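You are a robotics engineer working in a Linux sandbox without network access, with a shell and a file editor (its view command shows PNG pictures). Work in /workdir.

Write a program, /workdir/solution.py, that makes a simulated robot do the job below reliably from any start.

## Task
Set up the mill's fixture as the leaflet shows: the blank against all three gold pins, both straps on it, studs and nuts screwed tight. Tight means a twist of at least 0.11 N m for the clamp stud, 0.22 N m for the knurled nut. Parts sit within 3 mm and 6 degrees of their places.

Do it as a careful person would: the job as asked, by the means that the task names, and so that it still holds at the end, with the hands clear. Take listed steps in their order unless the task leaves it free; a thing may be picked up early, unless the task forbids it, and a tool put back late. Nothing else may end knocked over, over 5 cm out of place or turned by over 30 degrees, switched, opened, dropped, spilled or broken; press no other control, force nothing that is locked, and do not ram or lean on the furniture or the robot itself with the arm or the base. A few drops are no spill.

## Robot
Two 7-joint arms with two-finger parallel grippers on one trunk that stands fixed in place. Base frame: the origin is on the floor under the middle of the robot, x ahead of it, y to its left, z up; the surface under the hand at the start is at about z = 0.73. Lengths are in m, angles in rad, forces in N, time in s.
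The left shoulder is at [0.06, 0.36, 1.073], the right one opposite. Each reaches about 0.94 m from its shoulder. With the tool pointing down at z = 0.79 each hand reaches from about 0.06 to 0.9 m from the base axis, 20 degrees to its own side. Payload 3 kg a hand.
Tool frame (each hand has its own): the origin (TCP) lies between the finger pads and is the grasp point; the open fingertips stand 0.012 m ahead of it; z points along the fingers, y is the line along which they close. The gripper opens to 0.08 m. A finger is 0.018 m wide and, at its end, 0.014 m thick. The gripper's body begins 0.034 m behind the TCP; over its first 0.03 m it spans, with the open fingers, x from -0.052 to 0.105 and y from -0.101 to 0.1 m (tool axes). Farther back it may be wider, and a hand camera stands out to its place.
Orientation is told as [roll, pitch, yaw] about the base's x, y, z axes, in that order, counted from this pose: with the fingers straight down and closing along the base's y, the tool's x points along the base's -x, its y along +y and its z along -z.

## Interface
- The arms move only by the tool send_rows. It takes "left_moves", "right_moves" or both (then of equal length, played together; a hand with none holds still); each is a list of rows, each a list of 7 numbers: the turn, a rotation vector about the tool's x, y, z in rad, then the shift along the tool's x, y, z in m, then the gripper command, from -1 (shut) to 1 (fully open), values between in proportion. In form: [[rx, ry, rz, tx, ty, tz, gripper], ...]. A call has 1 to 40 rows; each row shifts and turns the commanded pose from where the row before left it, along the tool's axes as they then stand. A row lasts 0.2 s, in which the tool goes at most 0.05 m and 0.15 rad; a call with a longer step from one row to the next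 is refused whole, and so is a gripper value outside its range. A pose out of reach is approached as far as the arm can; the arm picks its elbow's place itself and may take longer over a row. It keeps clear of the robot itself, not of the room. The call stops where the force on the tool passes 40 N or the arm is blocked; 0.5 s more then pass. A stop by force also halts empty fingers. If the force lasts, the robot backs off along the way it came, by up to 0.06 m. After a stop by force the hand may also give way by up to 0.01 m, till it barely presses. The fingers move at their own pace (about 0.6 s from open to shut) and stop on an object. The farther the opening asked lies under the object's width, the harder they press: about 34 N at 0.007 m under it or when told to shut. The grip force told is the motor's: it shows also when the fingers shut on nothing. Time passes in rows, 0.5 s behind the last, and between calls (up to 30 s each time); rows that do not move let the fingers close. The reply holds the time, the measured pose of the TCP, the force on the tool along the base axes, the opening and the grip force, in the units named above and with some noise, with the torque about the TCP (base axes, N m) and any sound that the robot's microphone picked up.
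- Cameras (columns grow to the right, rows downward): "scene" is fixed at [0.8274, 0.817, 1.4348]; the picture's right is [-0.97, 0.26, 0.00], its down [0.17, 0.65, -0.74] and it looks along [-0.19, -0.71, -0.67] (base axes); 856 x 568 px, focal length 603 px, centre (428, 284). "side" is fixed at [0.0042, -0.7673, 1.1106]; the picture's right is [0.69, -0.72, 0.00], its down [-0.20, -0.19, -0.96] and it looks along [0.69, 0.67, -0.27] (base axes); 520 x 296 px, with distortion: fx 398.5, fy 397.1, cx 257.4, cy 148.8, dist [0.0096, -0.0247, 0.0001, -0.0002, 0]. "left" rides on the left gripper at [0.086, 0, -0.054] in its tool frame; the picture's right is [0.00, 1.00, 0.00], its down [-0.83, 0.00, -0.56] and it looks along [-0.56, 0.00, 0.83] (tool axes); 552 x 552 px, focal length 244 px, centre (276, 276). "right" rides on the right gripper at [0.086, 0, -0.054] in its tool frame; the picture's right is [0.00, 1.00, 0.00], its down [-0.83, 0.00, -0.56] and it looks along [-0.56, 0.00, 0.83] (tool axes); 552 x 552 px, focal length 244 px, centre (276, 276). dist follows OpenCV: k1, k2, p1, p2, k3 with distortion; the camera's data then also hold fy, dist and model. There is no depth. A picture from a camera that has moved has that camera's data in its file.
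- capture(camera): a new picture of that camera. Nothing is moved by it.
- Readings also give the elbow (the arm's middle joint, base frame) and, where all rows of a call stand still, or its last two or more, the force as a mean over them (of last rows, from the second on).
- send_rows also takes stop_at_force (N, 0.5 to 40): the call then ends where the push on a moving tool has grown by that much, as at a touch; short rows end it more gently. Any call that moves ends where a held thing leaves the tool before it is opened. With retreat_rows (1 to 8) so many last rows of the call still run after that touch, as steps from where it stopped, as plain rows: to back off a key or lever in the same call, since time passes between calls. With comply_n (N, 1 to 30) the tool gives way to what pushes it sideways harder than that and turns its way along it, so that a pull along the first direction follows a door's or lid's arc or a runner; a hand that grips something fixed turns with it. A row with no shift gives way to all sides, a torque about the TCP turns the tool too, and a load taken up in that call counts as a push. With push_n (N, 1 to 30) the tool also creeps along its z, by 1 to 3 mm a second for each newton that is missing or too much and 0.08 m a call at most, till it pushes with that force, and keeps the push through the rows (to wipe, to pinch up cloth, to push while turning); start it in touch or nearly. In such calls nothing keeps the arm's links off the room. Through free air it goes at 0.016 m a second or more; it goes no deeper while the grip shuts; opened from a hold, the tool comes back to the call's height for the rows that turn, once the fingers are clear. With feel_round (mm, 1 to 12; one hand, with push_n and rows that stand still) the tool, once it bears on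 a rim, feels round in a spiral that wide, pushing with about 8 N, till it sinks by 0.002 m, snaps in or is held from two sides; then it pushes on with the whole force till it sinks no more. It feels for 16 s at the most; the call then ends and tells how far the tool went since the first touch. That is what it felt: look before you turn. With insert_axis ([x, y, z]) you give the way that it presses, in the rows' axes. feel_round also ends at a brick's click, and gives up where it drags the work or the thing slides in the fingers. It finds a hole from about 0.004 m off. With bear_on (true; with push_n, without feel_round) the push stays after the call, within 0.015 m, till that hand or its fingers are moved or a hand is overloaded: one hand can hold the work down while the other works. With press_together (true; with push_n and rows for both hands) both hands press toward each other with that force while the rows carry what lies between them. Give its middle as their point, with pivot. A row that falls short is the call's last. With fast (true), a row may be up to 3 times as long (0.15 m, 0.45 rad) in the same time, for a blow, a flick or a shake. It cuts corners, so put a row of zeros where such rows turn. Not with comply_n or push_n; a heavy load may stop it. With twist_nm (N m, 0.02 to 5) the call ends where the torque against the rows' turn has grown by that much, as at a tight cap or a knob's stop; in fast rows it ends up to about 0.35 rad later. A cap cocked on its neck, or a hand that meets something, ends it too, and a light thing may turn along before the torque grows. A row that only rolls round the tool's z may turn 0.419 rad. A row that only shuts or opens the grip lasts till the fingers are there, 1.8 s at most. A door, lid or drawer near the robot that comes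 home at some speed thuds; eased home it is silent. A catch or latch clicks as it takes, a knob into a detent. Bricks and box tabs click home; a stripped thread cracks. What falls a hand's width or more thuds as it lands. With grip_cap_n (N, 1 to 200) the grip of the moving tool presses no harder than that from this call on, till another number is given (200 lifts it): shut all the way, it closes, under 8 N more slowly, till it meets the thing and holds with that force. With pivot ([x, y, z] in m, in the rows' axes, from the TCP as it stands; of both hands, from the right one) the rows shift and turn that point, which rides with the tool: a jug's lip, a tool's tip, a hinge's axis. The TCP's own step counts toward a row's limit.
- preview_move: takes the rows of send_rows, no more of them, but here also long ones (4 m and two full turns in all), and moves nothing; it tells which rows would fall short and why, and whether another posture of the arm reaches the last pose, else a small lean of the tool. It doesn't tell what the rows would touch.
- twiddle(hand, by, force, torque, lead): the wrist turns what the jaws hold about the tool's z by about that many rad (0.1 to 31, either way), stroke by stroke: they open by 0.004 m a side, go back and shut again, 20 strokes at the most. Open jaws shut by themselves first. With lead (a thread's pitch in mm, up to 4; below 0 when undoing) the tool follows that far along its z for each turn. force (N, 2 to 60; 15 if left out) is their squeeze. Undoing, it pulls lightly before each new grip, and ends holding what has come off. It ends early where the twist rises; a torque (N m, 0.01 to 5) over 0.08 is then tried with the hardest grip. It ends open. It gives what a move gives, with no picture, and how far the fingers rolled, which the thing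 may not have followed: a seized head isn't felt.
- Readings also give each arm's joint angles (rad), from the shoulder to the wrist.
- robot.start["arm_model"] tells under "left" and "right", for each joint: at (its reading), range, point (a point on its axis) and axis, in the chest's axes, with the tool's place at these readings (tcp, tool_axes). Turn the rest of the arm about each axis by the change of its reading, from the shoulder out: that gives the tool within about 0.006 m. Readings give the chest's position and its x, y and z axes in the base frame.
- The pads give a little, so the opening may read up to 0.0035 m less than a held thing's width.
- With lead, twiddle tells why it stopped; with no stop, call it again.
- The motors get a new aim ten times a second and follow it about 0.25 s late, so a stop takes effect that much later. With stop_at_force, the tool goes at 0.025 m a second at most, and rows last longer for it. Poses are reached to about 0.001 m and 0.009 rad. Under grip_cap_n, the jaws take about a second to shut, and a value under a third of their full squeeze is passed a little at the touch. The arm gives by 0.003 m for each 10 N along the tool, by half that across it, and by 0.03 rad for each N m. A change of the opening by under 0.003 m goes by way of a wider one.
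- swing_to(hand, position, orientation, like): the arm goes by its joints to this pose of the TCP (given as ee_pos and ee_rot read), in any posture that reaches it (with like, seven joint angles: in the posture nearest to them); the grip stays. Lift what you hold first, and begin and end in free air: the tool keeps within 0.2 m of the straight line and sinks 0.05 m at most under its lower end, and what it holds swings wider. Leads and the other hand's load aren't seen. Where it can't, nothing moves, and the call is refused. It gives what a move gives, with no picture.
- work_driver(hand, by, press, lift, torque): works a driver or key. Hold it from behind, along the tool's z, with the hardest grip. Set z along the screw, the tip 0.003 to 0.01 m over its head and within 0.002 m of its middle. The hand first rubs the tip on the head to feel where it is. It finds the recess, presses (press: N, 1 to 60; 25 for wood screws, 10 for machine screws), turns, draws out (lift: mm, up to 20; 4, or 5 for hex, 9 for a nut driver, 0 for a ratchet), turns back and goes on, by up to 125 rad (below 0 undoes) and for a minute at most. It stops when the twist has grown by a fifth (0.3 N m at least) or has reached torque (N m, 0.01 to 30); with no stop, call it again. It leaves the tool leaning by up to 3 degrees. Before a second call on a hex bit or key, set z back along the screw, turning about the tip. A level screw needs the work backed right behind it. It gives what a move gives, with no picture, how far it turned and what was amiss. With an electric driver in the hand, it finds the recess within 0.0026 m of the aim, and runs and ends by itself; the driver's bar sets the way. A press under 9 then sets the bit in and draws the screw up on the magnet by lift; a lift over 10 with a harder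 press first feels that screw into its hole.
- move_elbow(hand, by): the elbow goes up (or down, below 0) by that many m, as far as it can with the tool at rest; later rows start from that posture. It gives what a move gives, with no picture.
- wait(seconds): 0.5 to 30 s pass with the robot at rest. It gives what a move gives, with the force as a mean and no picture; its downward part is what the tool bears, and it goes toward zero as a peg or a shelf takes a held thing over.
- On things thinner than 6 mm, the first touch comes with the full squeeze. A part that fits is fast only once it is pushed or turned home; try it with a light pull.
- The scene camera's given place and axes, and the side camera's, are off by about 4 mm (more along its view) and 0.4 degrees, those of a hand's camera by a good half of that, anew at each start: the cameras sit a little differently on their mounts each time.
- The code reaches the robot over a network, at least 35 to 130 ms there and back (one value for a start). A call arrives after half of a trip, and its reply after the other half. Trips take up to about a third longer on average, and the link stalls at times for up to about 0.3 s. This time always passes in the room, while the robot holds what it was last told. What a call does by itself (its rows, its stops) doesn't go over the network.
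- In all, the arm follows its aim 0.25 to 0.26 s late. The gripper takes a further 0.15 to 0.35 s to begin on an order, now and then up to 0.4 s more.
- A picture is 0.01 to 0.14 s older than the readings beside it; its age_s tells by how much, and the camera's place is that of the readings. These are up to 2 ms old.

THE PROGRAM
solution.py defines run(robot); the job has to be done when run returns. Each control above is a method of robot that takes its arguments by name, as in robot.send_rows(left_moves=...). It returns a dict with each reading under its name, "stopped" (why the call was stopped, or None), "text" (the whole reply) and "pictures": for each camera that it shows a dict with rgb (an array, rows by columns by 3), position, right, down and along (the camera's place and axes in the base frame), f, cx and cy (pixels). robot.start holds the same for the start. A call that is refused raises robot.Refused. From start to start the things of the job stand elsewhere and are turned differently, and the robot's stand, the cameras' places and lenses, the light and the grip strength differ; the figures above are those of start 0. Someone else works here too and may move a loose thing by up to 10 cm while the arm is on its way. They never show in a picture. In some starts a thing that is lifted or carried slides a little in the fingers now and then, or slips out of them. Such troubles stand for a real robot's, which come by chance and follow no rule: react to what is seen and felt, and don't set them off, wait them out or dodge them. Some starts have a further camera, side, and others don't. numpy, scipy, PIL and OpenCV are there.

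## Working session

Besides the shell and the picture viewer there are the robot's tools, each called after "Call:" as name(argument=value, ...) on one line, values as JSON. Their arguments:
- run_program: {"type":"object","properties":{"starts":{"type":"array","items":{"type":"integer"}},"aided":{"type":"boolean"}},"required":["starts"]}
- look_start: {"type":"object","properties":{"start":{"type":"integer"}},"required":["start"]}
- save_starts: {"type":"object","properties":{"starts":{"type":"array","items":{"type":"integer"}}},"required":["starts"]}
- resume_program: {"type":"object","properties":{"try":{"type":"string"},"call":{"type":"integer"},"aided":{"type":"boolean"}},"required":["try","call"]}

Start 0 reads:
clock: 0.0
left_ee_pos: [0.5705, 0.1756, 0.9951]
left_ee_rot: [0.0, 0.0, 0.0]
left_ft_force: [0.5, 0.1, -0.4]
left_wrist_torque: [-0.01, -0.01, 0.02]
left_width: 0.0802
left_finger_force: 0.1
left_joint angles: [0.223, 0.075, 0.124, 2.183, -0.012, 0.883, 0.356]
left_elbow: [0.1602, 0.3261, 1.3823]
right_ee_pos: [0.5604, -0.251, 0.9971]
right_ee_rot: [0.0, 0.0, 0.0]
right_ft_force: [-0.4, -0.8, 1.0]
right_wrist_torque: [0.01, -0.03, 0.01]
right_width: 0.0799
right_finger_force: 0.1
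right_joint angles: [0.14, -0.014, 0.073, 2.29, 0.002, 0.866, 0.213]
right_elbow: [0.1358, -0.3423, 1.3905]
chest position: [0.0, -0.0001, 1.0731]
chest axes: [[1.0, 0.0004, 0.0], [-0.0004, 1.0, 0.0], [0.0, 0.0, 1.0]]
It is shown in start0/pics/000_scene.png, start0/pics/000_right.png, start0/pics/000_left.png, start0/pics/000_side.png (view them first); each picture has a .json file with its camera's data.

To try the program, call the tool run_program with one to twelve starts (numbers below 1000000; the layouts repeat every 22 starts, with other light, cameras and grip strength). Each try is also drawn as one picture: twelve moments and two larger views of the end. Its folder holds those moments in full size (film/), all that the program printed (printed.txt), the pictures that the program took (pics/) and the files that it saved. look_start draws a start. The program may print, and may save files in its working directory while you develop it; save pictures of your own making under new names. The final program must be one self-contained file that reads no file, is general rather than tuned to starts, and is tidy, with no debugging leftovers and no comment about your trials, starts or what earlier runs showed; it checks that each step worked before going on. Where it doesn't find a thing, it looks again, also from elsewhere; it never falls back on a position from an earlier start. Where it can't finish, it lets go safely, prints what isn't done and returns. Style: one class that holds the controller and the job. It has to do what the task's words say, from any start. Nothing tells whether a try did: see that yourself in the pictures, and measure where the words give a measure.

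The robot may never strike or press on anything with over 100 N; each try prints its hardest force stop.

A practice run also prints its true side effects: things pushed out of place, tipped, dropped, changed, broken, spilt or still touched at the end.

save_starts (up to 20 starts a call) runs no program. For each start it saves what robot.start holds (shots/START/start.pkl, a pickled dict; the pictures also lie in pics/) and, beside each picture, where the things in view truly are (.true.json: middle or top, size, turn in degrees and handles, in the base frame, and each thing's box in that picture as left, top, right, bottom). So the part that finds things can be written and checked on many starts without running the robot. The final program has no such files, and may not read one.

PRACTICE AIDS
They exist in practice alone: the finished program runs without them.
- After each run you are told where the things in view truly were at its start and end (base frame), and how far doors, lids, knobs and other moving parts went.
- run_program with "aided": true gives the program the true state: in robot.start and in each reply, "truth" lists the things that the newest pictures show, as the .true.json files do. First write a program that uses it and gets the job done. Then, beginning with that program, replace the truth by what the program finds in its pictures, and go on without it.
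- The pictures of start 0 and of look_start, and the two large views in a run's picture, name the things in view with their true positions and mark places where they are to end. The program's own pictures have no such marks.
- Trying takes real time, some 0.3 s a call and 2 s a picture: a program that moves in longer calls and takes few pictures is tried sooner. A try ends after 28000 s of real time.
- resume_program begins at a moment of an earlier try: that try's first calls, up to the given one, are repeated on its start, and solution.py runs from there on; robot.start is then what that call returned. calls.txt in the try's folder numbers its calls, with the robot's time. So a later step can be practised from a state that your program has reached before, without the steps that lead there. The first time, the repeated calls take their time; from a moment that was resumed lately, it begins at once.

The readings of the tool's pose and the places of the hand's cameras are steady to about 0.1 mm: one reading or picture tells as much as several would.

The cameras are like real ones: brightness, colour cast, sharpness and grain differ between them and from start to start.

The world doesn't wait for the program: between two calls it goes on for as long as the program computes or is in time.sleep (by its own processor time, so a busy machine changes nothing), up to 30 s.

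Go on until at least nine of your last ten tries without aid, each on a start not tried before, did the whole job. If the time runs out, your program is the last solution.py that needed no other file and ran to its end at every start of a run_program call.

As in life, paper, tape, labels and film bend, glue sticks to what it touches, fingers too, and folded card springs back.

```bash
cd /workdir; ls -laR . | head -60; cat start0/pics/*.json; nproc; free -g; python3 -c "import cv2, scipy, numpy; print(cv2.__version__, scipy.__version__, numpy.__version__)"
```

```text
.:
total 16
drwxr-xr-x  4 agent agent 4096 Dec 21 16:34 .
drwxr-xr-x 22 root  root  4096 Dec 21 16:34 ..
drwxr-xr-x  2 agent agent 4096 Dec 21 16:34 pics
drwxr-xr-x  3 agent agent 4096 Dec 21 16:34 start0

./pics:
total 8
drwxr-xr-x 2 agent agent 4096 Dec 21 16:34 .
drwxr-xr-x 4 agent agent 4096 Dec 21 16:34 ..

./start0:
total 12
drwxr-xr-x 3 agent agent 4096 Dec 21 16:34 .
drwxr-xr-x 4 agent agent 4096 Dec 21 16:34 ..
drwxr-xr-x 2 agent agent 4096 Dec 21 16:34 pics

./start0/pics:
total 1676
drwxr-xr-x 2 agent agent   4096 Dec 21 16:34 .
drwxr-xr-x 3 agent agent   4096 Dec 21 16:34 ..
-rw-r--r-- 1 agent agent    197 Jan  1  1970 000_left.json
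-rw-r--r-- 1 agent agent 373695 Jan  1  1970 000_left.png
-rw-r--r-- 1 agent agent    197 Jan  1  1970 000_right.json
-rw-r--r-- 1 agent agent 387467 Jan  1  1970 000_right.png
-rw-r--r-- 1 agent agent    194 Jan  1  1970 000_scene.json
-rw-r--r-- 1 agent agent 682650 Jan  1  1970 000_scene.png
-rw-r--r-- 1 agent agent    276 Jan  1  1970 000_side.json
-rw-r--r-- 1 agent agent 238463 Jan  1  1970 000_side.png
{"position": [0.4846, 0.1755, 1.0496], "right": [-0.0002, 1.0, -0.0002], "down": [0.8264, 0.0003, 0.5631], "along": [0.5631, -0.0001, -0.8264], "f": 243.6, "cx": 276.0, "cy": 276.0, "age_s": 0.101}{"position": [0.4755, -0.2514, 1.0525], "right": [0.0002, 1.0, -0.0003], "down": [0.8264, 0.0001, 0.5632], "along": [0.5632, -0.0003, -0.8264], "f": 243.6, "cx": 276.0, "cy": 276.0, "age_s": 0.097}{"position": [0.8274, 0.817, 1.4348], "right": [-0.9669, 0.2552, 0.0], "down": [0.172, 0.6514, -0.739], "along": [-0.1886, -0.7145, -0.6737], "f": 602.9, "cx": 428.0, "cy": 284.0, "age_s": 0.09}{"position": [0.0042, -0.7673, 1.1106], "right": [0.6915, -0.7224, 0.0], "down": [-0.198, -0.1895, -0.9617], "along": [0.6947, 0.665, -0.2741], "f": 398.5, "cx": 257.4, "cy": 148.8, "fy": 397.1, "dist": [0.0096, -0.0247, 0.0001, -0.0002, 0], "model": "radial", "age_s": 0.091}2
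               total        used        free      shared  buff/cache   available
Mem:               3           0           3           0           0           3
Swap:              0           0           0
4.12.0 1.16.1 2.3.5
```

View /workdir/start0/pics/000_scene.png

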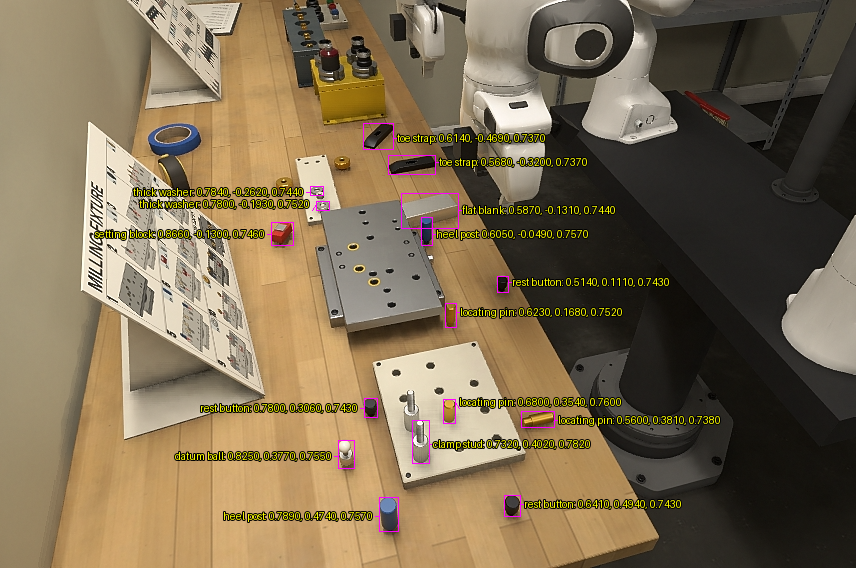

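View /workdir/start0/pics/000_right.png

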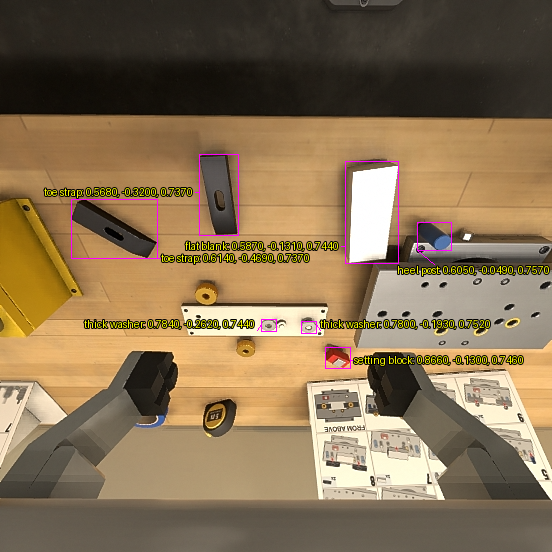

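View /workdir/start0/pics/000_left.png

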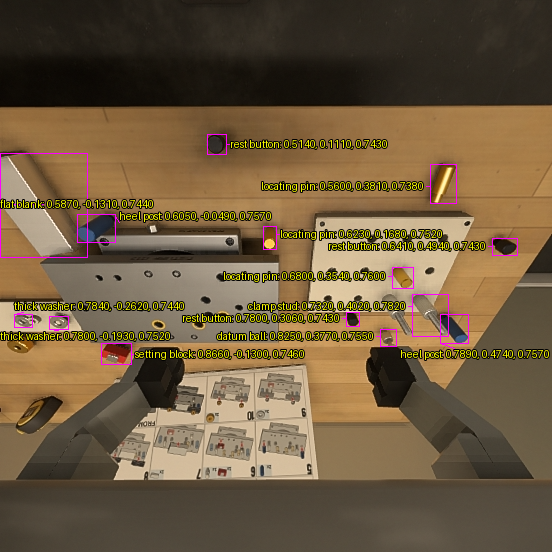

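View /workdir/start0/pics/000_side.png

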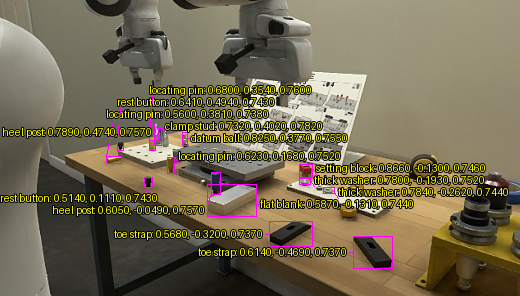

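Call:
save_starts(starts=[0,1,2,3,4,5,6,7,8,9,10,11,12,13,14,15,16,17,18,19])

```text
shots/0: start.pkl, pics/000_scene.true.json, pics/000_right.true.json, pics/000_left.true.json, pics/000_side.true.json
shots/1: start.pkl, pics/000_scene.true.json, pics/000_right.true.json, pics/000_left.true.json, pics/000_side.true.json
shots/2: start.pkl, pics/000_scene.true.json, pics/000_right.true.json, pics/000_left.true.json, pics/000_side.true.json
shots/3: start.pkl, pics/000_scene.true.json, pics/000_right.true.json, pics/000_left.true.json, pics/000_side.true.json
shots/4: start.pkl, pics/000_scene.true.json, pics/000_right.true.json, pics/000_left.true.json, pics/000_side.true.json
shots/5: start.pkl, pics/000_scene.true.json, pics/000_right.true.json, pics/000_left.true.json, pics/000_side.true.json
shots/6: start.pkl, pics/000_scene.true.json, pics/000_right.true.json, pics/000_left.true.json, pics/000_side.true.json
shots/7: start.pkl, pics/000_scene.true.json, pics/000_right.true.json, pics/000_left.true.json, pics/000_side.true.json
shots/8: start.pkl, pics/000_scene.true.json, pics/000_right.true.json, pics/000_left.true.json, pics/000_side.true.json
shots/9: start.pkl, pics/000_scene.true.json, pics/000_right.true.json, pics/000_left.true.json, pics/000_side.true.json
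shots/10: start.pkl, pics/000_scene.true.json, pics/000_right.true.json, pics/000_left.true.json, pics/000_side.true.json
shots/11: start.pkl, pics/000_scene.true.json, pics/000_right.true.json, pics/000_left.true.json, pics/000_side.true.json
shots/12: start.pkl, pics/000_scene.true.json, pics/000_right.true.json, pics/000_left.true.json, pics/000_side.true.json
shots/13: start.pkl, pics/000_scene.true.json, pics/000_right.true.json, pics/000_left.true.json, pics/000_side.true.json
shots/14: start.pkl, pics/000_scene.true.json, pics/000_right.true.json, pics/000_left.true.json, pics/000_side.true.json
shots/15: start.pkl, pics/000_scene.true.json, pics/000_right.true.json, pics/000_left.true.json, pics/000_side.true.json
shots/16: start.pkl, pics/000_scene.true.json, pics/000_right.true.json, pics/000_left.true.json, pics/000_side.true.json
shots/17: start.pkl, pics/000_scene.true.json, pics/000_right.true.json, pics/000_left.true.json, pics/000_side.true.json
shots/18: start.pkl, pics/000_scene.true.json, pics/000_right.true.json, pics/000_left.true.json, pics/000_side.true.json
shots/19: start.pkl, pics/000_scene.true.json, pics/000_right.true.json, pics/000_left.true.json, pics/000_side.true.json
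```

Call:
save_starts(starts=[20,21])

```text
shots/20: start.pkl, pics/000_scene.true.json, pics/000_right.true.json, pics/000_left.true.json, pics/000_side.true.json
shots/21: start.pkl, pics/000_scene.true.json, pics/000_right.true.json, pics/000_left.true.json, pics/000_side.true.json
```

```bash
cd /workdir; ls -la shots/0 shots/0/pics; cat shots/0/pics/000_scene.true.json; echo; cat shots/0/pics/000_right.true.json; python3 -c "
import pickle
s=pickle.load(open('shots/0/start.pkl','rb'))
for k,v in s.items():
    if k=='pictures':
        for c,p in v.items(): print(c,{a:(b if a!='rgb' else b.shape) for a,b in p.items()})
    else: print(k,v)
"
```

```text
shots/0:
total 3680
drwxr-xr-x  3 agent agent    4096 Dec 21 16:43 .
drwxr-xr-x 24 agent agent    4096 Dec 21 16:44 ..
drwxr-xr-x  2 agent agent    4096 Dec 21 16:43 pics
-rw-r--r--  1 agent agent 3753733 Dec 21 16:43 start.pkl

shots/0/pics:
total 1668
drwxr-xr-x 2 agent agent   4096 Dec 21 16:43 .
drwxr-xr-x 3 agent agent   4096 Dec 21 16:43 ..
-rw-r--r-- 1 agent agent    197 Jan  1  1970 000_left.json
-rw-r--r-- 1 agent agent 368242 Jan  1  1970 000_left.png
-rw-r--r-- 1 agent agent   2702 Jan  1  1970 000_left.true.json
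-rw-r--r-- 1 agent agent    197 Jan  1  1970 000_right.json
-rw-r--r-- 1 agent agent 393216 Jan  1  1970 000_right.png
-rw-r--r-- 1 agent agent   2506 Jan  1  1970 000_right.true.json
-rw-r--r-- 1 agent agent    194 Jan  1  1970 000_scene.json
-rw-r--r-- 1 agent agent 676069 Jan  1  1970 000_scene.png
-rw-r--r-- 1 agent agent   2768 Jan  1  1970 000_scene.true.json
-rw-r--r-- 1 agent agent    276 Jan  1  1970 000_side.json
-rw-r--r-- 1 agent agent 222919 Jan  1  1970 000_side.png
-rw-r--r-- 1 agent agent   2739 Jan  1  1970 000_side.true.json
{"time_s": 0.0, "things": [{"name": "rest button", "centre": [0.514, 0.111, 0.743], "size": [0.018, 0.018, 0.026], "yaw": 119.0, "tilt": 0, "foot_top_z": [0.73, 0.756], "box": [497, 276, 508, 292]}, {"name": "locating pin", "centre": [0.56, 0.381, 0.738], "size": [0.016, 0.016, 0.044], "yaw": -90.0, "tilt": 90, "foot_top_z": [0.728, 0.747], "box": [521, 411, 554, 427]}, {"name": "rest button", "centre": [0.641, 0.494, 0.743], "size": [0.018, 0.018, 0.026], "yaw": 75.0, "tilt": 0, "foot_top_z": [0.73, 0.756], "box": [504, 495, 520, 516]}, {"name": "locating pin", "centre": [0.68, 0.354, 0.76], "size": [0.016, 0.016, 0.044], "yaw": -90.0, "tilt": 0, "foot_top_z": [0.738, 0.782], "box": [443, 399, 455, 423]}, {"name": "rest button", "centre": [0.78, 0.306, 0.743], "size": [0.018, 0.018, 0.026], "yaw": -44.0, "tilt": 0, "foot_top_z": [0.73, 0.756], "box": [364, 398, 377, 417]}, {"name": "locating pin", "centre": [0.623, 0.168, 0.752], "size": [0.016, 0.016, 0.044], "yaw": -102.0, "tilt": 0, "foot_top_z": [0.73, 0.774], "box": [445, 303, 456, 327]}, {"name": "datum ball", "centre": [0.825, 0.377, 0.755], "size": [0.018, 0.018, 0.05], "yaw": -145.0, "tilt": 0, "foot_top_z": [0.73, 0.78], "box": [338, 440, 354, 468]}, {"name": "setting block",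 "centre": [0.866, -0.13, 0.746], "size": [0.042, 0.022, 0.032], "yaw": -122.0, "tilt": 0, "foot_top_z": [0.73, 0.762], "box": [271, 222, 293, 245]}, {"name": "flat blank", "centre": [0.587, -0.131, 0.744], "size": [0.12, 0.05, 0.028], "yaw": -172.0, "tilt": 0, "foot_top_z": [0.73, 0.758], "box": [401, 193, 458, 228]}, {"name": "heel post", "centre": [0.789, 0.474, 0.757], "size": [0.02, 0.02, 0.054], "yaw": -24.0, "tilt": 0, "foot_top_z": [0.73, 0.784], "box": [379, 497, 398, 531]}, {"name": "toe strap", "centre": [0.568, -0.32, 0.737], "size": [0.1, 0.03, 0.014], "yaw": -178.0, "tilt": 0, "foot_top_z": [0.73, 0.744], "box": [388, 155, 435, 174]}, {"name": "thick washer", "centre": [0.78, -0.193, 0.752], "size": [0.026, 0.026, 0.005], "yaw": -90.0, "tilt": 0, "foot_top_z": [0.75, 0.755], "box": [316, 201, 329, 210]}, {"name": "heel post", "centre": [0.605, -0.049, 0.757], "size": [0.02, 0.02, 0.054], "yaw": 176.0, "tilt": 0, "foot_top_z": [0.73, 0.784], "box": [421, 217, 432, 245]}, {"name": "toe strap", "centre": [0.614, -0.469, 0.737], "size": [0.1, 0.03, 0.014], "yaw": -129.0, "tilt": 0, "foot_top_z": [0.73, 0.744], "box": [363, 123, 393, 149]}, {"name": "thick washer", "centre": [0.784, -0.262, 0.744], "size": [0.026, 0.026, 0.005], "yaw": -90.0, "tilt": 0, "foot_top_z": [0.742, 0.747], "box": [310, 186, 323, 195]}, {"name": "clamp stud", "centre": [0.732, 0.402, 0.782], "size": [0.02, 0.02, 0.084], "yaw": -90.0, "tilt": 0, "foot_top_z": [0.74, 0.824], "box": [412, 420, 429, 463]}]}
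{"time_s": 0.0, "things": [{"name": "rest button", "centre": [0.514, 0.111, 0.743], "size": [0.018, 0.018, 0.026], "yaw": 119.0, "tilt": 0, "foot_top_z": [0.73, 0.756]}, {"name": "locating pin", "centre": [0.56, 0.381, 0.738], "size": [0.016, 0.016, 0.044], "yaw": -90.0, "tilt": 90, "foot_top_z": [0.728, 0.747]}, {"name": "rest button", "centre": [0.641, 0.494, 0.743], "size": [0.018, 0.018, 0.026], "yaw": 75.0, "tilt": 0, "foot_top_z": [0.73, 0.756]}, {"name": "locating pin", "centre": [0.68, 0.354, 0.76], "size": [0.016, 0.016, 0.044], "yaw": -90.0, "tilt": 0, "foot_top_z": [0.738, 0.782]}, {"name": "rest button", "centre": [0.78, 0.306, 0.743], "size": [0.018, 0.018, 0.026], "yaw": -44.0, "tilt": 0, "foot_top_z": [0.73, 0.756]}, {"name": "locating pin", "centre": [0.623, 0.168, 0.752], "size": [0.016, 0.016, 0.044], "yaw": -102.0, "tilt": 0, "foot_top_z": [0.73, 0.774]}, {"name": "datum ball", "centre": [0.825, 0.377, 0.755], "size": [0.018, 0.018, 0.05], "yaw": -145.0, "tilt": 0, "foot_top_z": [0.73, 0.78]}, {"name": "setting block", "centre": [0.866, -0.13, 0.746], "size": [0.042, 0.022, 0.032], "yaw": -122.0, "tilt": 0, "foot_top_z": [0.73, 0.762], "box": [325, 347, 350, 368]}, {"name": "flat blank", "centre": [0.587, -0.131, 0.744], "size": [0.12, 0.05, 0.028], "yaw": -172.0, "tilt": 0, "foot_top_z": [0.73, 0.758], "box": [345, 161, 398, 263]}, {"name": "heel post", "centre": [0.789, 0.474, 0.757], "size": [0.02, 0.02, 0.054], "yaw": -24.0, "tilt": 0, "foot_top_z": [0.73, 0.784]}, {"name": "toe strap", "centre": [0.568, -0.32, 0.737], "size": [0.1, 0.03, 0.014], "yaw": -178.0, "tilt": 0, "foot_top_z": [0.73, 0.744], "box": [199, 154, 238, 235]}, {"name": "thick washer", "centre": [0.78, -0.193, 0.752], "size": [0.026, 0.026, 0.005], "yaw": -90.0, "tilt": 0, "foot_top_z":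 [0.75, 0.755], "box": [301, 321, 316, 333]}, {"name": "heel post", "centre": [0.605, -0.049, 0.757], "size": [0.02, 0.02, 0.054], "yaw": 176.0, "tilt": 0, "foot_top_z": [0.73, 0.784], "box": [417, 222, 451, 250]}, {"name": "toe strap", "centre": [0.614, -0.469, 0.737], "size": [0.1, 0.03, 0.014], "yaw": -129.0, "tilt": 0, "foot_top_z": [0.73, 0.744], "box": [71, 199, 157, 258]}, {"name": "thick washer", "centre": [0.784, -0.262, 0.744], "size": [0.026, 0.026, 0.005], "yaw": -90.0, "tilt": 0, "foot_top_z": [0.742, 0.747], "box": [261, 319, 276, 331]}, {"name": "clamp stud", "centre": [0.732, 0.402, 0.782], "size": [0.02, 0.02, 0.084], "yaw": -90.0, "tilt": 0, "foot_top_z": [0.74, 0.824]}]}stopped None
text clock: 0.0
left_ee_pos: [0.5705, 0.1756, 0.9951]
left_ee_rot: [0.0, 0.0, 0.0]
left_ft_force: [0.5, 0.1, -0.4]
left_wrist_torque: [-0.01, -0.01, 0.02]
left_width: 0.0802
left_finger_force: 0.1
left_joint angles: [0.223, 0.075, 0.124, 2.183, -0.012, 0.883, 0.356]
left_elbow: [0.1602, 0.3261, 1.3823]
right_ee_pos: [0.5604, -0.251, 0.9971]
right_ee_rot: [0.0, 0.0, 0.0]
right_ft_force: [-0.4, -0.8, 1.0]
right_wrist_torque: [0.01, -0.03, 0.01]
right_width: 0.0799
right_finger_force: 0.1
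right_joint angles: [0.14, -0.014, 0.073, 2.29, 0.002, 0.866, 0.213]
right_elbow: [0.1358, -0.3423, 1.3905]
chest position: [0.0, -0.0001, 1.0731]
chest axes: [[1.0, 0.0004, 0.0], [-0.0004, 1.0, 0.0], [0.0, 0.0, 1.0]]
clock 0.0
left_ee_pos [0.5705, 0.1756, 0.9951]
left_ee_rot [0.0, 0.0, 0.0]
left_ft_force [0.5, 0.1, -0.4]
left_wrist_torque [-0.01, -0.01, 0.02]
left_width 0.0802
left_finger_force 0.1
left_joint angles [0.223, 0.075, 0.124, 2.183, -0.012, 0.883, 0.356]
left_elbow [0.1602, 0.3261, 1.3823]
right_ee_pos [0.5604, -0.251, 0.9971]
right_ee_rot [0.0, 0.0, 0.0]
right_ft_force [-0.4, -0.8, 1.0]
right_wrist_torque [0.01, -0.03, 0.01]
right_width 0.0799
right_finger_force 0.1
right_joint angles [0.14, -0.014, 0.073, 2.29, 0.002, 0.866, 0.213]
right_elbow [0.1358, -0.3423, 1.3905]
chest position [0.0, -0.0001, 1.0731]
chest axes [[1.0, 0.0004, 0.0], [-0.0004, 1.0, 0.0], [0.0, 0.0, 1.0]]
scene {'position': array([0.8274, 0.817 , 1.4348]), 'right': array([-0.9669,  0.2552,  0.    ]), 'down': array([ 0.172 ,  0.6514, -0.739 ]), 'along': array([-0.1886, -0.7145, -0.6737]), 'f': 602.9, 'cx': 428.0, 'cy': 284.0, 'age_s': 0.09, 'rgb': (568, 856, 3)}
right {'position': array([ 0.4755, -0.2514,  1.0525]), 'right': array([ 2.e-04,  1.e+00, -3.e-04]), 'down': array([8.264e-01, 1.000e-04, 5.632e-01]), 'along': array([ 5.632e-01, -3.000e-04, -8.264e-01]), 'f': 243.6, 'cx': 276.0, 'cy': 276.0, 'age_s': 0.097, 'rgb': (552, 552, 3)}
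left {'position': array([0.4846, 0.1755, 1.0496]), 'right': array([-2.e-04,  1.e+00, -2.e-04]), 'down': array([8.264e-01, 3.000e-04, 5.631e-01]), 'along': array([ 5.631e-01, -1.000e-04, -8.264e-01]), 'f': 243.6, 'cx': 276.0, 'cy': 276.0, 'age_s': 0.101, 'rgb': (552, 552, 3)}
side {'position': array([ 0.0042, -0.7673,  1.1106]), 'right': array([ 0.6915, -0.7224,  0.    ]), 'down': array([-0.198 , -0.1895, -0.9617]), 'along': array([ 0.6947,  0.665 , -0.2741]), 'f': 398.5, 'cx': 257.4, 'cy': 148.8, 'fy': 397.1, 'dist': array([ 0.0096, -0.0247,  0.0001, -0.0002,  0.    ]), 'model': 'radial', 'age_s': 0.091, 'rgb': (296, 520, 3)}
arm_model {'left': {'at': [0.22375, 0.07557, 0.12444, 2.18358, -0.01204, 0.88314, 0.35587], 'range': [[-2.86234, 2.86234], [-1.72788, 1.72788], [-2.86234, 2.86234], [0.10472, 3.03687], [-2.86234, 2.86234], [-0.57596, 3.12414], [-3.64774, 2.07694]], 'point': [[0.06, 0.36, 0.0], [0.06, 0.36, 0.0], [0.0832, 0.3547, 0.3151], [0.1606, 0.3266, 0.3089], [0.4882, 0.206, 0.1289], [0.4882, 0.206, 0.1289], [0.5707, 0.1754, 0.022]], 'axis': [[0.0, 0.0, -1.0], [0.2219, 0.9751, 0.0], [-0.0736, 0.0167, -0.9972], [0.3408, 0.9401, -0.0094], [-0.7244, 0.269, 0.6347], [0.348, 0.9375, 0.0], [-0.0001, 0.0, 1.0]], 'slides': [False, False, False, False, False, False, False], 'tcp': [0.5707, 0.1754, -0.078], 'tool_axes': [[-1.0, -0.0004, -0.0001], [-0.0004, 1.0, 0.0], [0.0001, 0.0, -1.0]]}, 'right': {'at': [0.14032, -0.01379, 0.07348, 2.28935, 0.00122, 0.86586, 0.21258], 'range': [[-2.86234, 2.86234], [-1.72788, 1.72788], [-2.86234, 2.86234], [0.10472, 3.03687], [-2.86234, 2.86234], [-0.57596, 3.12414], [-3.64774, 2.07694]], 'point': [[0.06, -0.36, 0.0], [0.06, -0.36, 0.0], [0.0557, -0.3606, 0.316], [0.1363, -0.3431, 0.3171], [0.4744, -0.2699, 0.1312], [0.4744, -0.2699, 0.1312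], [0.5604, -0.2513, 0.0242]], 'axis': [[0.0, 0.0, 1.0], [-0.1399, 0.9902, 0.0], [-0.0136, -0.0019, 0.9999], [-0.2122, 0.9772, -0.001], [0.7445, 0.161, -0.6479], [-0.2114, 0.9774, 0.0], [0.0001, 0.0, -1.0]], 'slides': [False, False, False, False, False, False, False], 'tcp': [0.5604, -0.2513, -0.0758], 'tool_axes': [[-1.0, -0.0004, -0.0001], [-0.0005, 1.0, 0.0], [0.0001, 0.0, -1.0]]}}
```

View /workdir/shots/0/pics/000_scene.png

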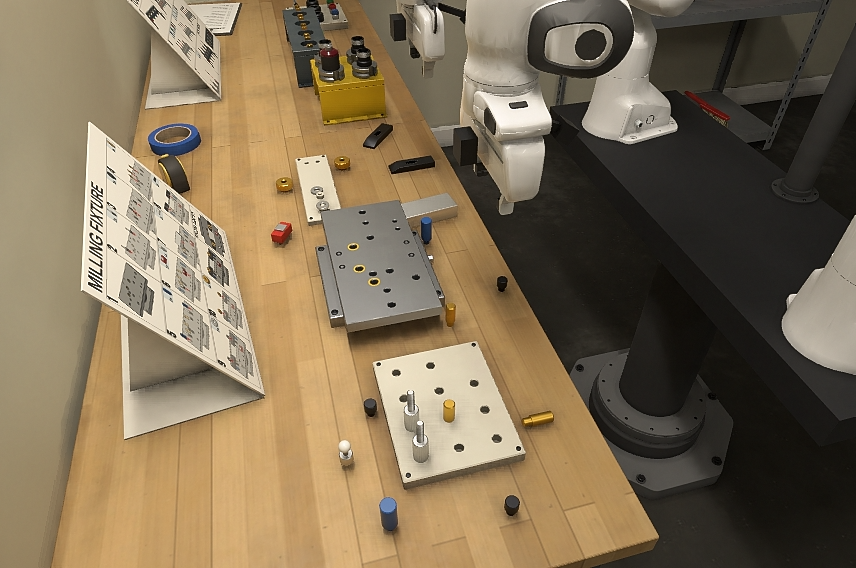

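```bash
cd /workdir; mkdir -p tmp; python3 -c "
import json,cv2,numpy as np
for s in range(22):
    t=json.load(open(f'shots/{s}/pics/000_scene.true.json'))
    print('start',s,len(t['things']), [k for k in t if k!='things'])
    for th in t['things']:
        print('   ',th['name'],th['centre'],th['size'],th['yaw'],th['tilt'],th['foot_top_z'],{k:v for k,v in th.items() if k not in('name','centre','size','yaw','tilt','foot_top_z','box')})
    if s>4: break
for g in range(6):
    ims=[cv2.imread(f'shots/{s}/pics/000_scene.png') if s<22 else None for s in range(4*g,4*g+4)]
    ims=[cv2.resize(i,(856,568)) if i is not None else np.zeros((568,856,3),np.uint8) for i in ims]
    cv2.imwrite(f'tmp/sc{g}.png',np.vstack([np.hstack(ims[:2]),np.hstack(ims[2:])]))
"
```

```text
start 0 16 ['time_s']
    rest button [0.514, 0.111, 0.743] [0.018, 0.018, 0.026] 119.0 0 [0.73, 0.756] {}
    locating pin [0.56, 0.381, 0.738] [0.016, 0.016, 0.044] -90.0 90 [0.728, 0.747] {}
    rest button [0.641, 0.494, 0.743] [0.018, 0.018, 0.026] 75.0 0 [0.73, 0.756] {}
    locating pin [0.68, 0.354, 0.76] [0.016, 0.016, 0.044] -90.0 0 [0.738, 0.782] {}
    rest button [0.78, 0.306, 0.743] [0.018, 0.018, 0.026] -44.0 0 [0.73, 0.756] {}
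    locating pin [0.623, 0.168, 0.752] [0.016, 0.016, 0.044] -102.0 0 [0.73, 0.774] {}
    datum ball [0.825, 0.377, 0.755] [0.018, 0.018, 0.05] -145.0 0 [0.73, 0.78] {}
    setting block [0.866, -0.13, 0.746] [0.042, 0.022, 0.032] -122.0 0 [0.73, 0.762] {}
    flat blank [0.587, -0.131, 0.744] [0.12, 0.05, 0.028] -172.0 0 [0.73, 0.758] {}
    heel post [0.789, 0.474, 0.757] [0.02, 0.02, 0.054] -24.0 0 [0.73, 0.784] {}
    toe strap [0.568, -0.32, 0.737] [0.1, 0.03, 0.014] -178.0 0 [0.73, 0.744] {}
    thick washer [0.78, -0.193, 0.752] [0.026, 0.026, 0.005] -90.0 0 [0.75, 0.755] {}
    heel post [0.605, -0.049, 0.757] [0.02, 0.02, 0.054] 176.0 0 [0.73, 0.784] {}
    toe strap [0.614, -0.469, 0.737] [0.1, 0.03, 0.014] -129.0 0 [0.73, 0.744] {}
    thick washer [0.784, -0.262, 0.744] [0.026, 0.026, 0.005] -90.0 0 [0.742, 0.747] {}
    clamp stud [0.732, 0.402, 0.782] [0.02, 0.02, 0.084] -90.0 0 [0.74, 0.824] {}
start 1 16 ['time_s']
    rest button [0.615, 0.315, 0.743] [0.018, 0.018, 0.026] -68.0 0 [0.73, 0.756] {}
    locating pin [0.58, 0.252, 0.76] [0.016, 0.016, 0.044] -90.0 0 [0.738, 0.782] {}
    rest button [0.439, -0.115, 0.743] [0.018, 0.018, 0.026] -96.0 0 [0.73, 0.756] {}
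    locating pin [0.58, 0.204, 0.76] [0.016, 0.016, 0.044] -90.0 0 [0.738, 0.782] {}
    rest button [0.678, 0.171, 0.743] [0.018, 0.018, 0.026] -81.0 0 [0.73, 0.756] {}
    locating pin [0.461, 0.035, 0.752] [0.016, 0.016, 0.044] 16.0 0 [0.73, 0.774] {}
    datum ball [0.58, 0.376, 0.755] [0.018, 0.018, 0.05] -9.0 0 [0.73, 0.78] {}
    setting block [0.59, -0.542, 0.746] [0.042, 0.022, 0.032] -169.0 0 [0.73, 0.762] {}
    flat blank [0.498, -0.305, 0.744] [0.12, 0.05, 0.028] 117.0 0 [0.73, 0.758] {}
    heel post [0.443, 0.183, 0.757] [0.02, 0.02, 0.054] 110.0 0 [0.73, 0.784] {}
    toe strap [0.547, -0.419, 0.737] [0.1, 0.03, 0.014] 180.0 0 [0.73, 0.744] {}
    thick washer [0.68, -0.343, 0.752] [0.026, 0.026, 0.005] -90.0 0 [0.75, 0.755] {}
    heel post [0.658, 0.044, 0.757] [0.02, 0.02, 0.054] 145.0 0 [0.73, 0.784] {}
    toe strap [0.473, -0.518, 0.737] [0.1, 0.03, 0.014] 55.0 0 [0.73, 0.744] {}
    thick washer [0.68, -0.389, 0.752] [0.026, 0.026, 0.005] -90.0 0 [0.75, 0.755] {}
    clamp stud [0.632, 0.252, 0.782] [0.02, 0.02, 0.084] -90.0 0 [0.74, 0.824] {}
start 2 16 ['time_s']
    rest button [0.579, 0.225, 0.743] [0.018, 0.018, 0.026] -41.0 0 [0.73, 0.756] {}
    locating pin [0.51, 0.34, 0.752] [0.016, 0.016, 0.044] -111.0 0 [0.73, 0.774] {}
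    rest button [0.551, 0.175, 0.743] [0.018, 0.018, 0.026] 95.0 0 [0.73, 0.756] {}
    locating pin [0.63, 0.404, 0.76] [0.016, 0.016, 0.044] -90.0 0 [0.738, 0.782] {}
    rest button [0.784, 0.384, 0.743] [0.018, 0.018, 0.026] -113.0 0 [0.73, 0.756] {}
    locating pin [0.605, 0.27, 0.752] [0.016, 0.016, 0.044] 73.0 0 [0.73, 0.774] {}
    datum ball [0.64, 0.526, 0.739] [0.018, 0.018, 0.05] 179.0 90 [0.726, 0.751] {}
    setting block [0.698, -0.409, 0.746] [0.042, 0.022, 0.032] -47.0 0 [0.73, 0.762] {}
    flat blank [0.517, -0.025, 0.744] [0.12, 0.05, 0.028] 132.0 0 [0.73, 0.758] {}
    heel post [0.529, 0.477, 0.757] [0.02, 0.02, 0.054] 35.0 0 [0.73, 0.784] {}
    toe strap [0.511, -0.236, 0.737] [0.1, 0.03, 0.014] 3.0 0 [0.73, 0.744] {}
    thick washer [0.73, -0.142, 0.752] [0.026, 0.026, 0.005] -93.0 0 [0.75, 0.755] {}
    heel post [0.717, 0.262, 0.757] [0.02, 0.02, 0.054] -40.0 0 [0.73, 0.784] {}
    toe strap [0.563, -0.427, 0.737] [0.1, 0.03, 0.014] 110.0 0 [0.73, 0.744] {}
    thick washer [0.729, -0.188, 0.752] [0.026, 0.026, 0.005] -84.0 0 [0.75, 0.755] {}
    clamp stud [0.682, 0.452, 0.782] [0.02, 0.02, 0.084] -90.0 0 [0.74, 0.824] {}
start 3 16 ['time_s']
    rest button [0.74, 0.384, 0.739] [0.018, 0.018, 0.026] -90.0 90 [0.728, 0.749] {}
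    locating pin [0.509, 0.455, 0.752] [0.016, 0.016, 0.044] -115.0 0 [0.73, 0.774] {}
    rest button [0.621, 0.191, 0.743] [0.018, 0.018, 0.026] -58.0 0 [0.73, 0.756] {}
    locating pin [0.63, 0.354, 0.76] [0.016, 0.016, 0.044] -90.0 0 [0.738, 0.782] {}
    rest button [0.522, 0.146, 0.743] [0.018, 0.018, 0.026] -152.0 0 [0.73, 0.756] {}
    locating pin [0.63, 0.306, 0.76] [0.016, 0.016, 0.044] -90.0 0 [0.738, 0.782] {}
    datum ball [0.47, 0.12, 0.755] [0.018, 0.018, 0.05] 11.0 0 [0.73, 0.78] {}
    setting block [0.891, -0.247, 0.746] [0.042, 0.022, 0.032] 157.0 0 [0.73, 0.762] {}
    flat blank [0.514, -0.086, 0.744] [0.12, 0.05, 0.028] 78.0 0 [0.73, 0.758] {}
    heel post [0.737, 0.294, 0.757] [0.02, 0.02, 0.054] -154.0 0 [0.73, 0.784] {}
    toe strap [0.548, -0.277, 0.737] [0.1, 0.03, 0.014] 148.0 0 [0.73, 0.744] {}
    thick washer [0.73, -0.193, 0.752] [0.026, 0.026, 0.005] -90.0 0 [0.75, 0.755] {}
    heel post [0.468, 0.369, 0.757] [0.02, 0.02, 0.054] -107.0 0 [0.73, 0.784] {}
    toe strap [0.548, -0.398, 0.737] [0.1, 0.03, 0.014] -144.0 0 [0.73, 0.744] {}
    thick washer [0.732, -0.262, 0.744] [0.026, 0.026, 0.005] -89.0 0 [0.742, 0.747] {}
    clamp stud [0.682, 0.402, 0.782] [0.02, 0.02, 0.084] -90.0 0 [0.74, 0.824] {}
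start 4 16 ['time_s']
    rest button [0.532, 0.15, 0.743] [0.018, 0.018, 0.026] -163.0 0 [0.73, 0.756] {}
    locating pin [0.572, 0.404, 0.752] [0.016, 0.016, 0.044] 32.0 0 [0.73, 0.774] {}
    rest button [0.709, 0.165, 0.743] [0.018, 0.018, 0.026] -144.0 0 [0.73, 0.756] {}
    locating pin [0.63, 0.304, 0.76] [0.016, 0.016, 0.044] -90.0 0 [0.738, 0.782] {}
    rest button [0.511, 0.057, 0.743] [0.018, 0.018, 0.026] 20.0 0 [0.73, 0.756] {}
    locating pin [0.63, 0.256, 0.76] [0.016, 0.016, 0.044] -90.0 0 [0.738, 0.782] {}
    datum ball [0.756, 0.359, 0.739] [0.018, 0.018, 0.05] -90.0 90 [0.726, 0.751] {}
    setting block [0.747, -0.558, 0.746] [0.042, 0.022, 0.032] 76.0 0 [0.73, 0.762] {}
    flat blank [0.58, -0.204, 0.744] [0.12, 0.05, 0.028] 1.0 0 [0.73, 0.758] {}
    heel post [0.555, 0.025, 0.757] [0.02, 0.02, 0.054] 168.0 0 [0.73, 0.784] {}
    toe strap [0.592, -0.316, 0.737] [0.1, 0.03, 0.014] -11.0 0 [0.73, 0.744] {}
    thick washer [0.73, -0.243, 0.752] [0.026, 0.026, 0.005] -90.0 0 [0.75, 0.755] {}
    heel post [0.632, 0.162, 0.757] [0.02, 0.02, 0.054] -55.0 0 [0.73, 0.784] {}
    toe strap [0.566, -0.412, 0.737] [0.1, 0.03, 0.014] -4.0 0 [0.73, 0.744] {}
    thick washer [0.73, -0.288, 0.752] [0.026, 0.026, 0.005] -92.0 0 [0.75, 0.755] {}
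    clamp stud [0.682, 0.352, 0.782] [0.02, 0.02, 0.084] -90.0 0 [0.74, 0.824] {}
start 5 16 ['time_s']
    rest button [0.715, 0.282, 0.743] [0.018, 0.018, 0.026] 55.0 0 [0.73, 0.756] {}
    locating pin [0.58, 0.402, 0.76] [0.016, 0.016, 0.044] -90.0 0 [0.738, 0.782] {}
    rest button [0.442, 0.181, 0.743] [0.018, 0.018, 0.026] 116.0 0 [0.73, 0.756] {}
    locating pin [0.58, 0.354, 0.76] [0.016, 0.016, 0.044] -90.0 0 [0.738, 0.782] {}
    rest button [0.426, -0.01, 0.743] [0.018, 0.018, 0.026] 71.0 0 [0.73, 0.756] {}
    locating pin [0.516, 0.16, 0.752] [0.016, 0.016, 0.044] 87.0 0 [0.73, 0.774] {}
    datum ball [0.732, 0.086, 0.755] [0.018, 0.018, 0.05] 1.0 0 [0.73, 0.78] {}
    setting block [0.733, -0.183, 0.747] [0.042, 0.022, 0.032] -174.0 4 [0.73, 0.764] {}
    flat blank [0.519, -0.179, 0.744] [0.12, 0.05, 0.028] -138.0 0 [0.73, 0.758] {}
    heel post [0.497, 0.203, 0.757] [0.02, 0.02, 0.054] 153.0 0 [0.73, 0.784] {}
    toe strap [0.465, -0.295, 0.737] [0.1, 0.03, 0.014] -157.0 0 [0.73, 0.744] {}
    thick washer [0.68, -0.193, 0.752] [0.026, 0.026, 0.005] -90.0 0 [0.75, 0.755] {}
    heel post [0.425, 0.091, 0.757] [0.02, 0.02, 0.054] 69.0 0 [0.73, 0.784] {}
    toe strap [0.499, -0.469, 0.737] [0.1, 0.03, 0.014] 101.0 0 [0.73, 0.744] {}
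    thick washer [0.679, -0.261, 0.744] [0.026, 0.026, 0.005] -92.0 0 [0.742, 0.747] {}
    clamp stud [0.632, 0.402, 0.782] [0.02, 0.02, 0.084] -90.0 0 [0.74, 0.824] {}
```

View /workdir/tmp/sc0.png

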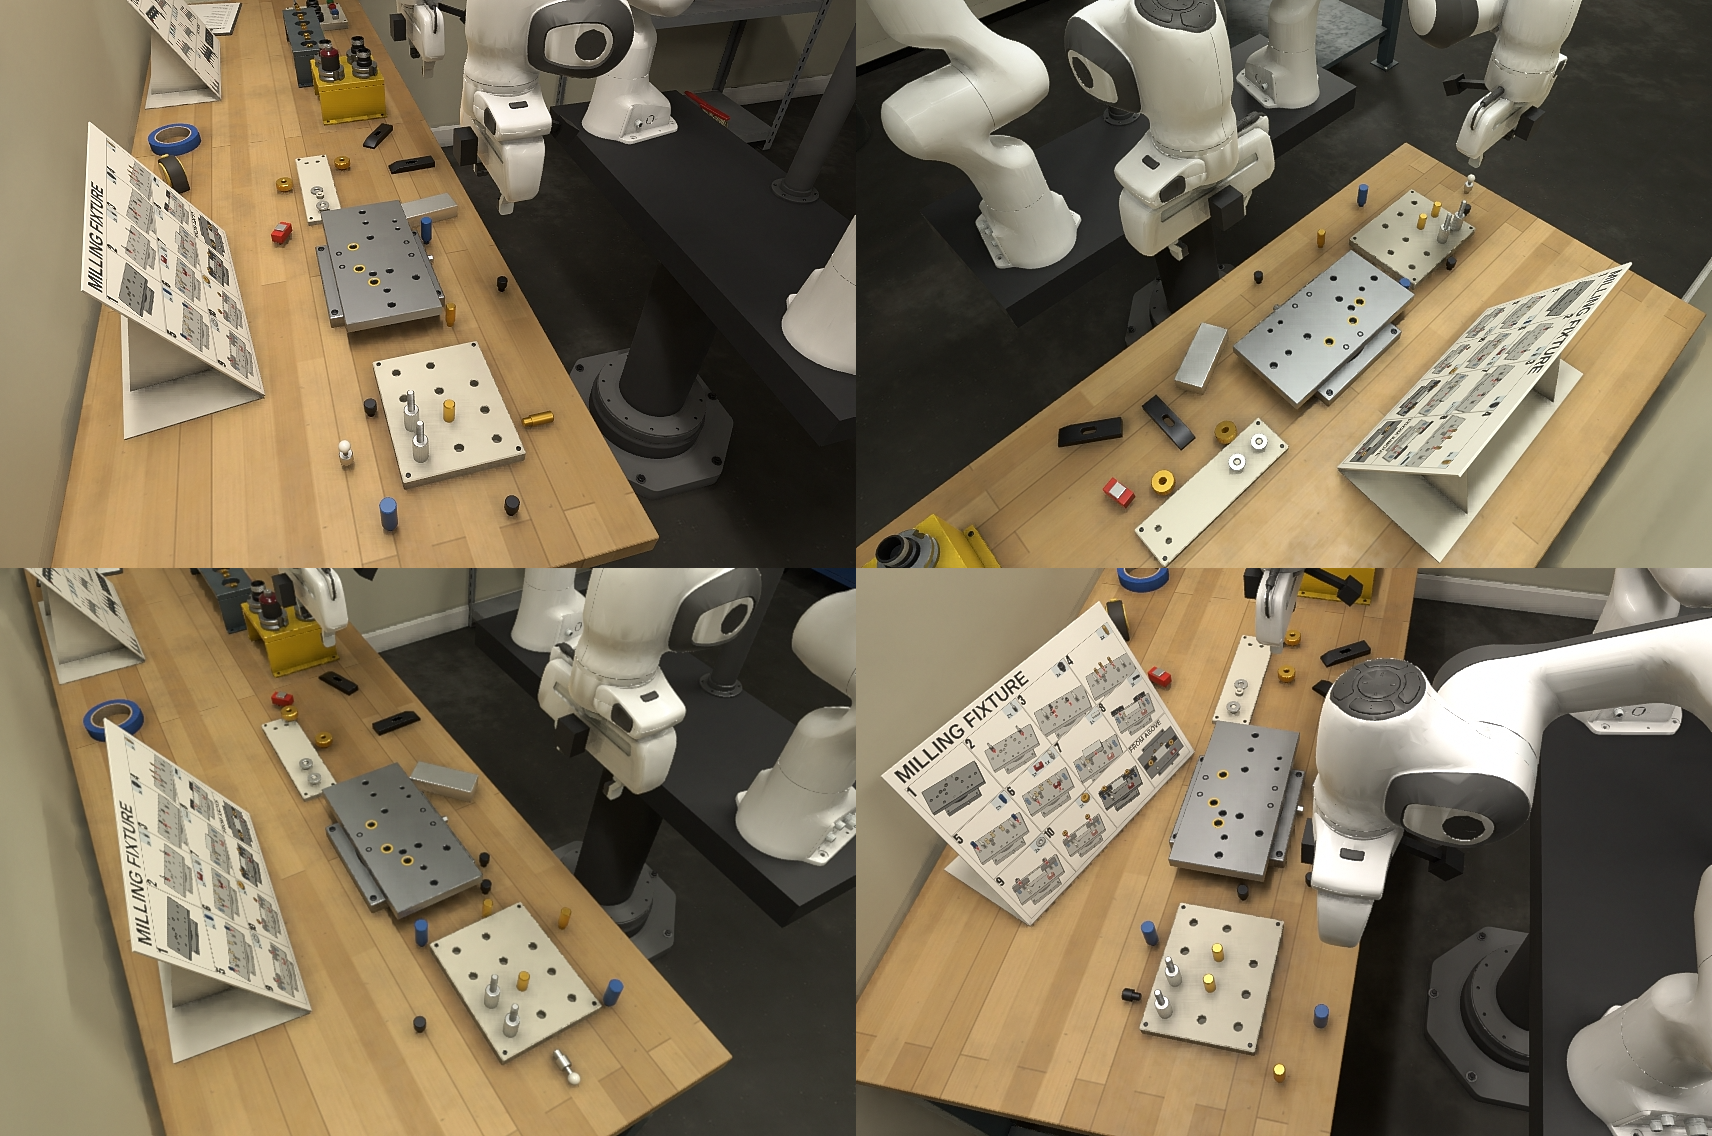

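Call:
look_start(start=1)

```text
clock: 0.0
left_ee_pos: [0.67, 0.1975, 1.0143]
left_ee_rot: [0.0, 0.0, 0.0]
left_ft_force: [-0.1, 0.4, 0.0]
left_wrist_torque: [0.0, 0.02, 0.01]
left_width: 0.0801
left_finger_force: 0.1
left_joint angles: [0.194, 0.302, 0.073, 1.817, -0.026, 1.025, 0.278]
left_elbow: [0.2288, 0.3212, 1.3512]
right_ee_pos: [0.5454, -0.2861, 1.0904]
right_ee_rot: [0.0, 0.0, 0.0]
right_ft_force: [-0.4, -0.2, -0.7]
right_wrist_torque: [0.01, -0.01, 0.01]
right_width: 0.0799
right_finger_force: 0.0
right_joint angles: [0.077, -0.183, 0.07, 2.227, 0.014, 1.098, 0.14]
right_elbow: [0.0812, -0.3531, 1.398]
chest position: [-0.0, -0.0001, 1.0731]
chest axes: [[1.0, 0.0004, 0.0], [-0.0004, 1.0, 0.0], [0.0, 0.0, 1.0]]
pictures: runs/003_start1/pics/000_scene.png, runs/003_start1/pics/000_right.png, runs/003_start1/pics/000_left.png, runs/003_start1/pics/000_side.png
```

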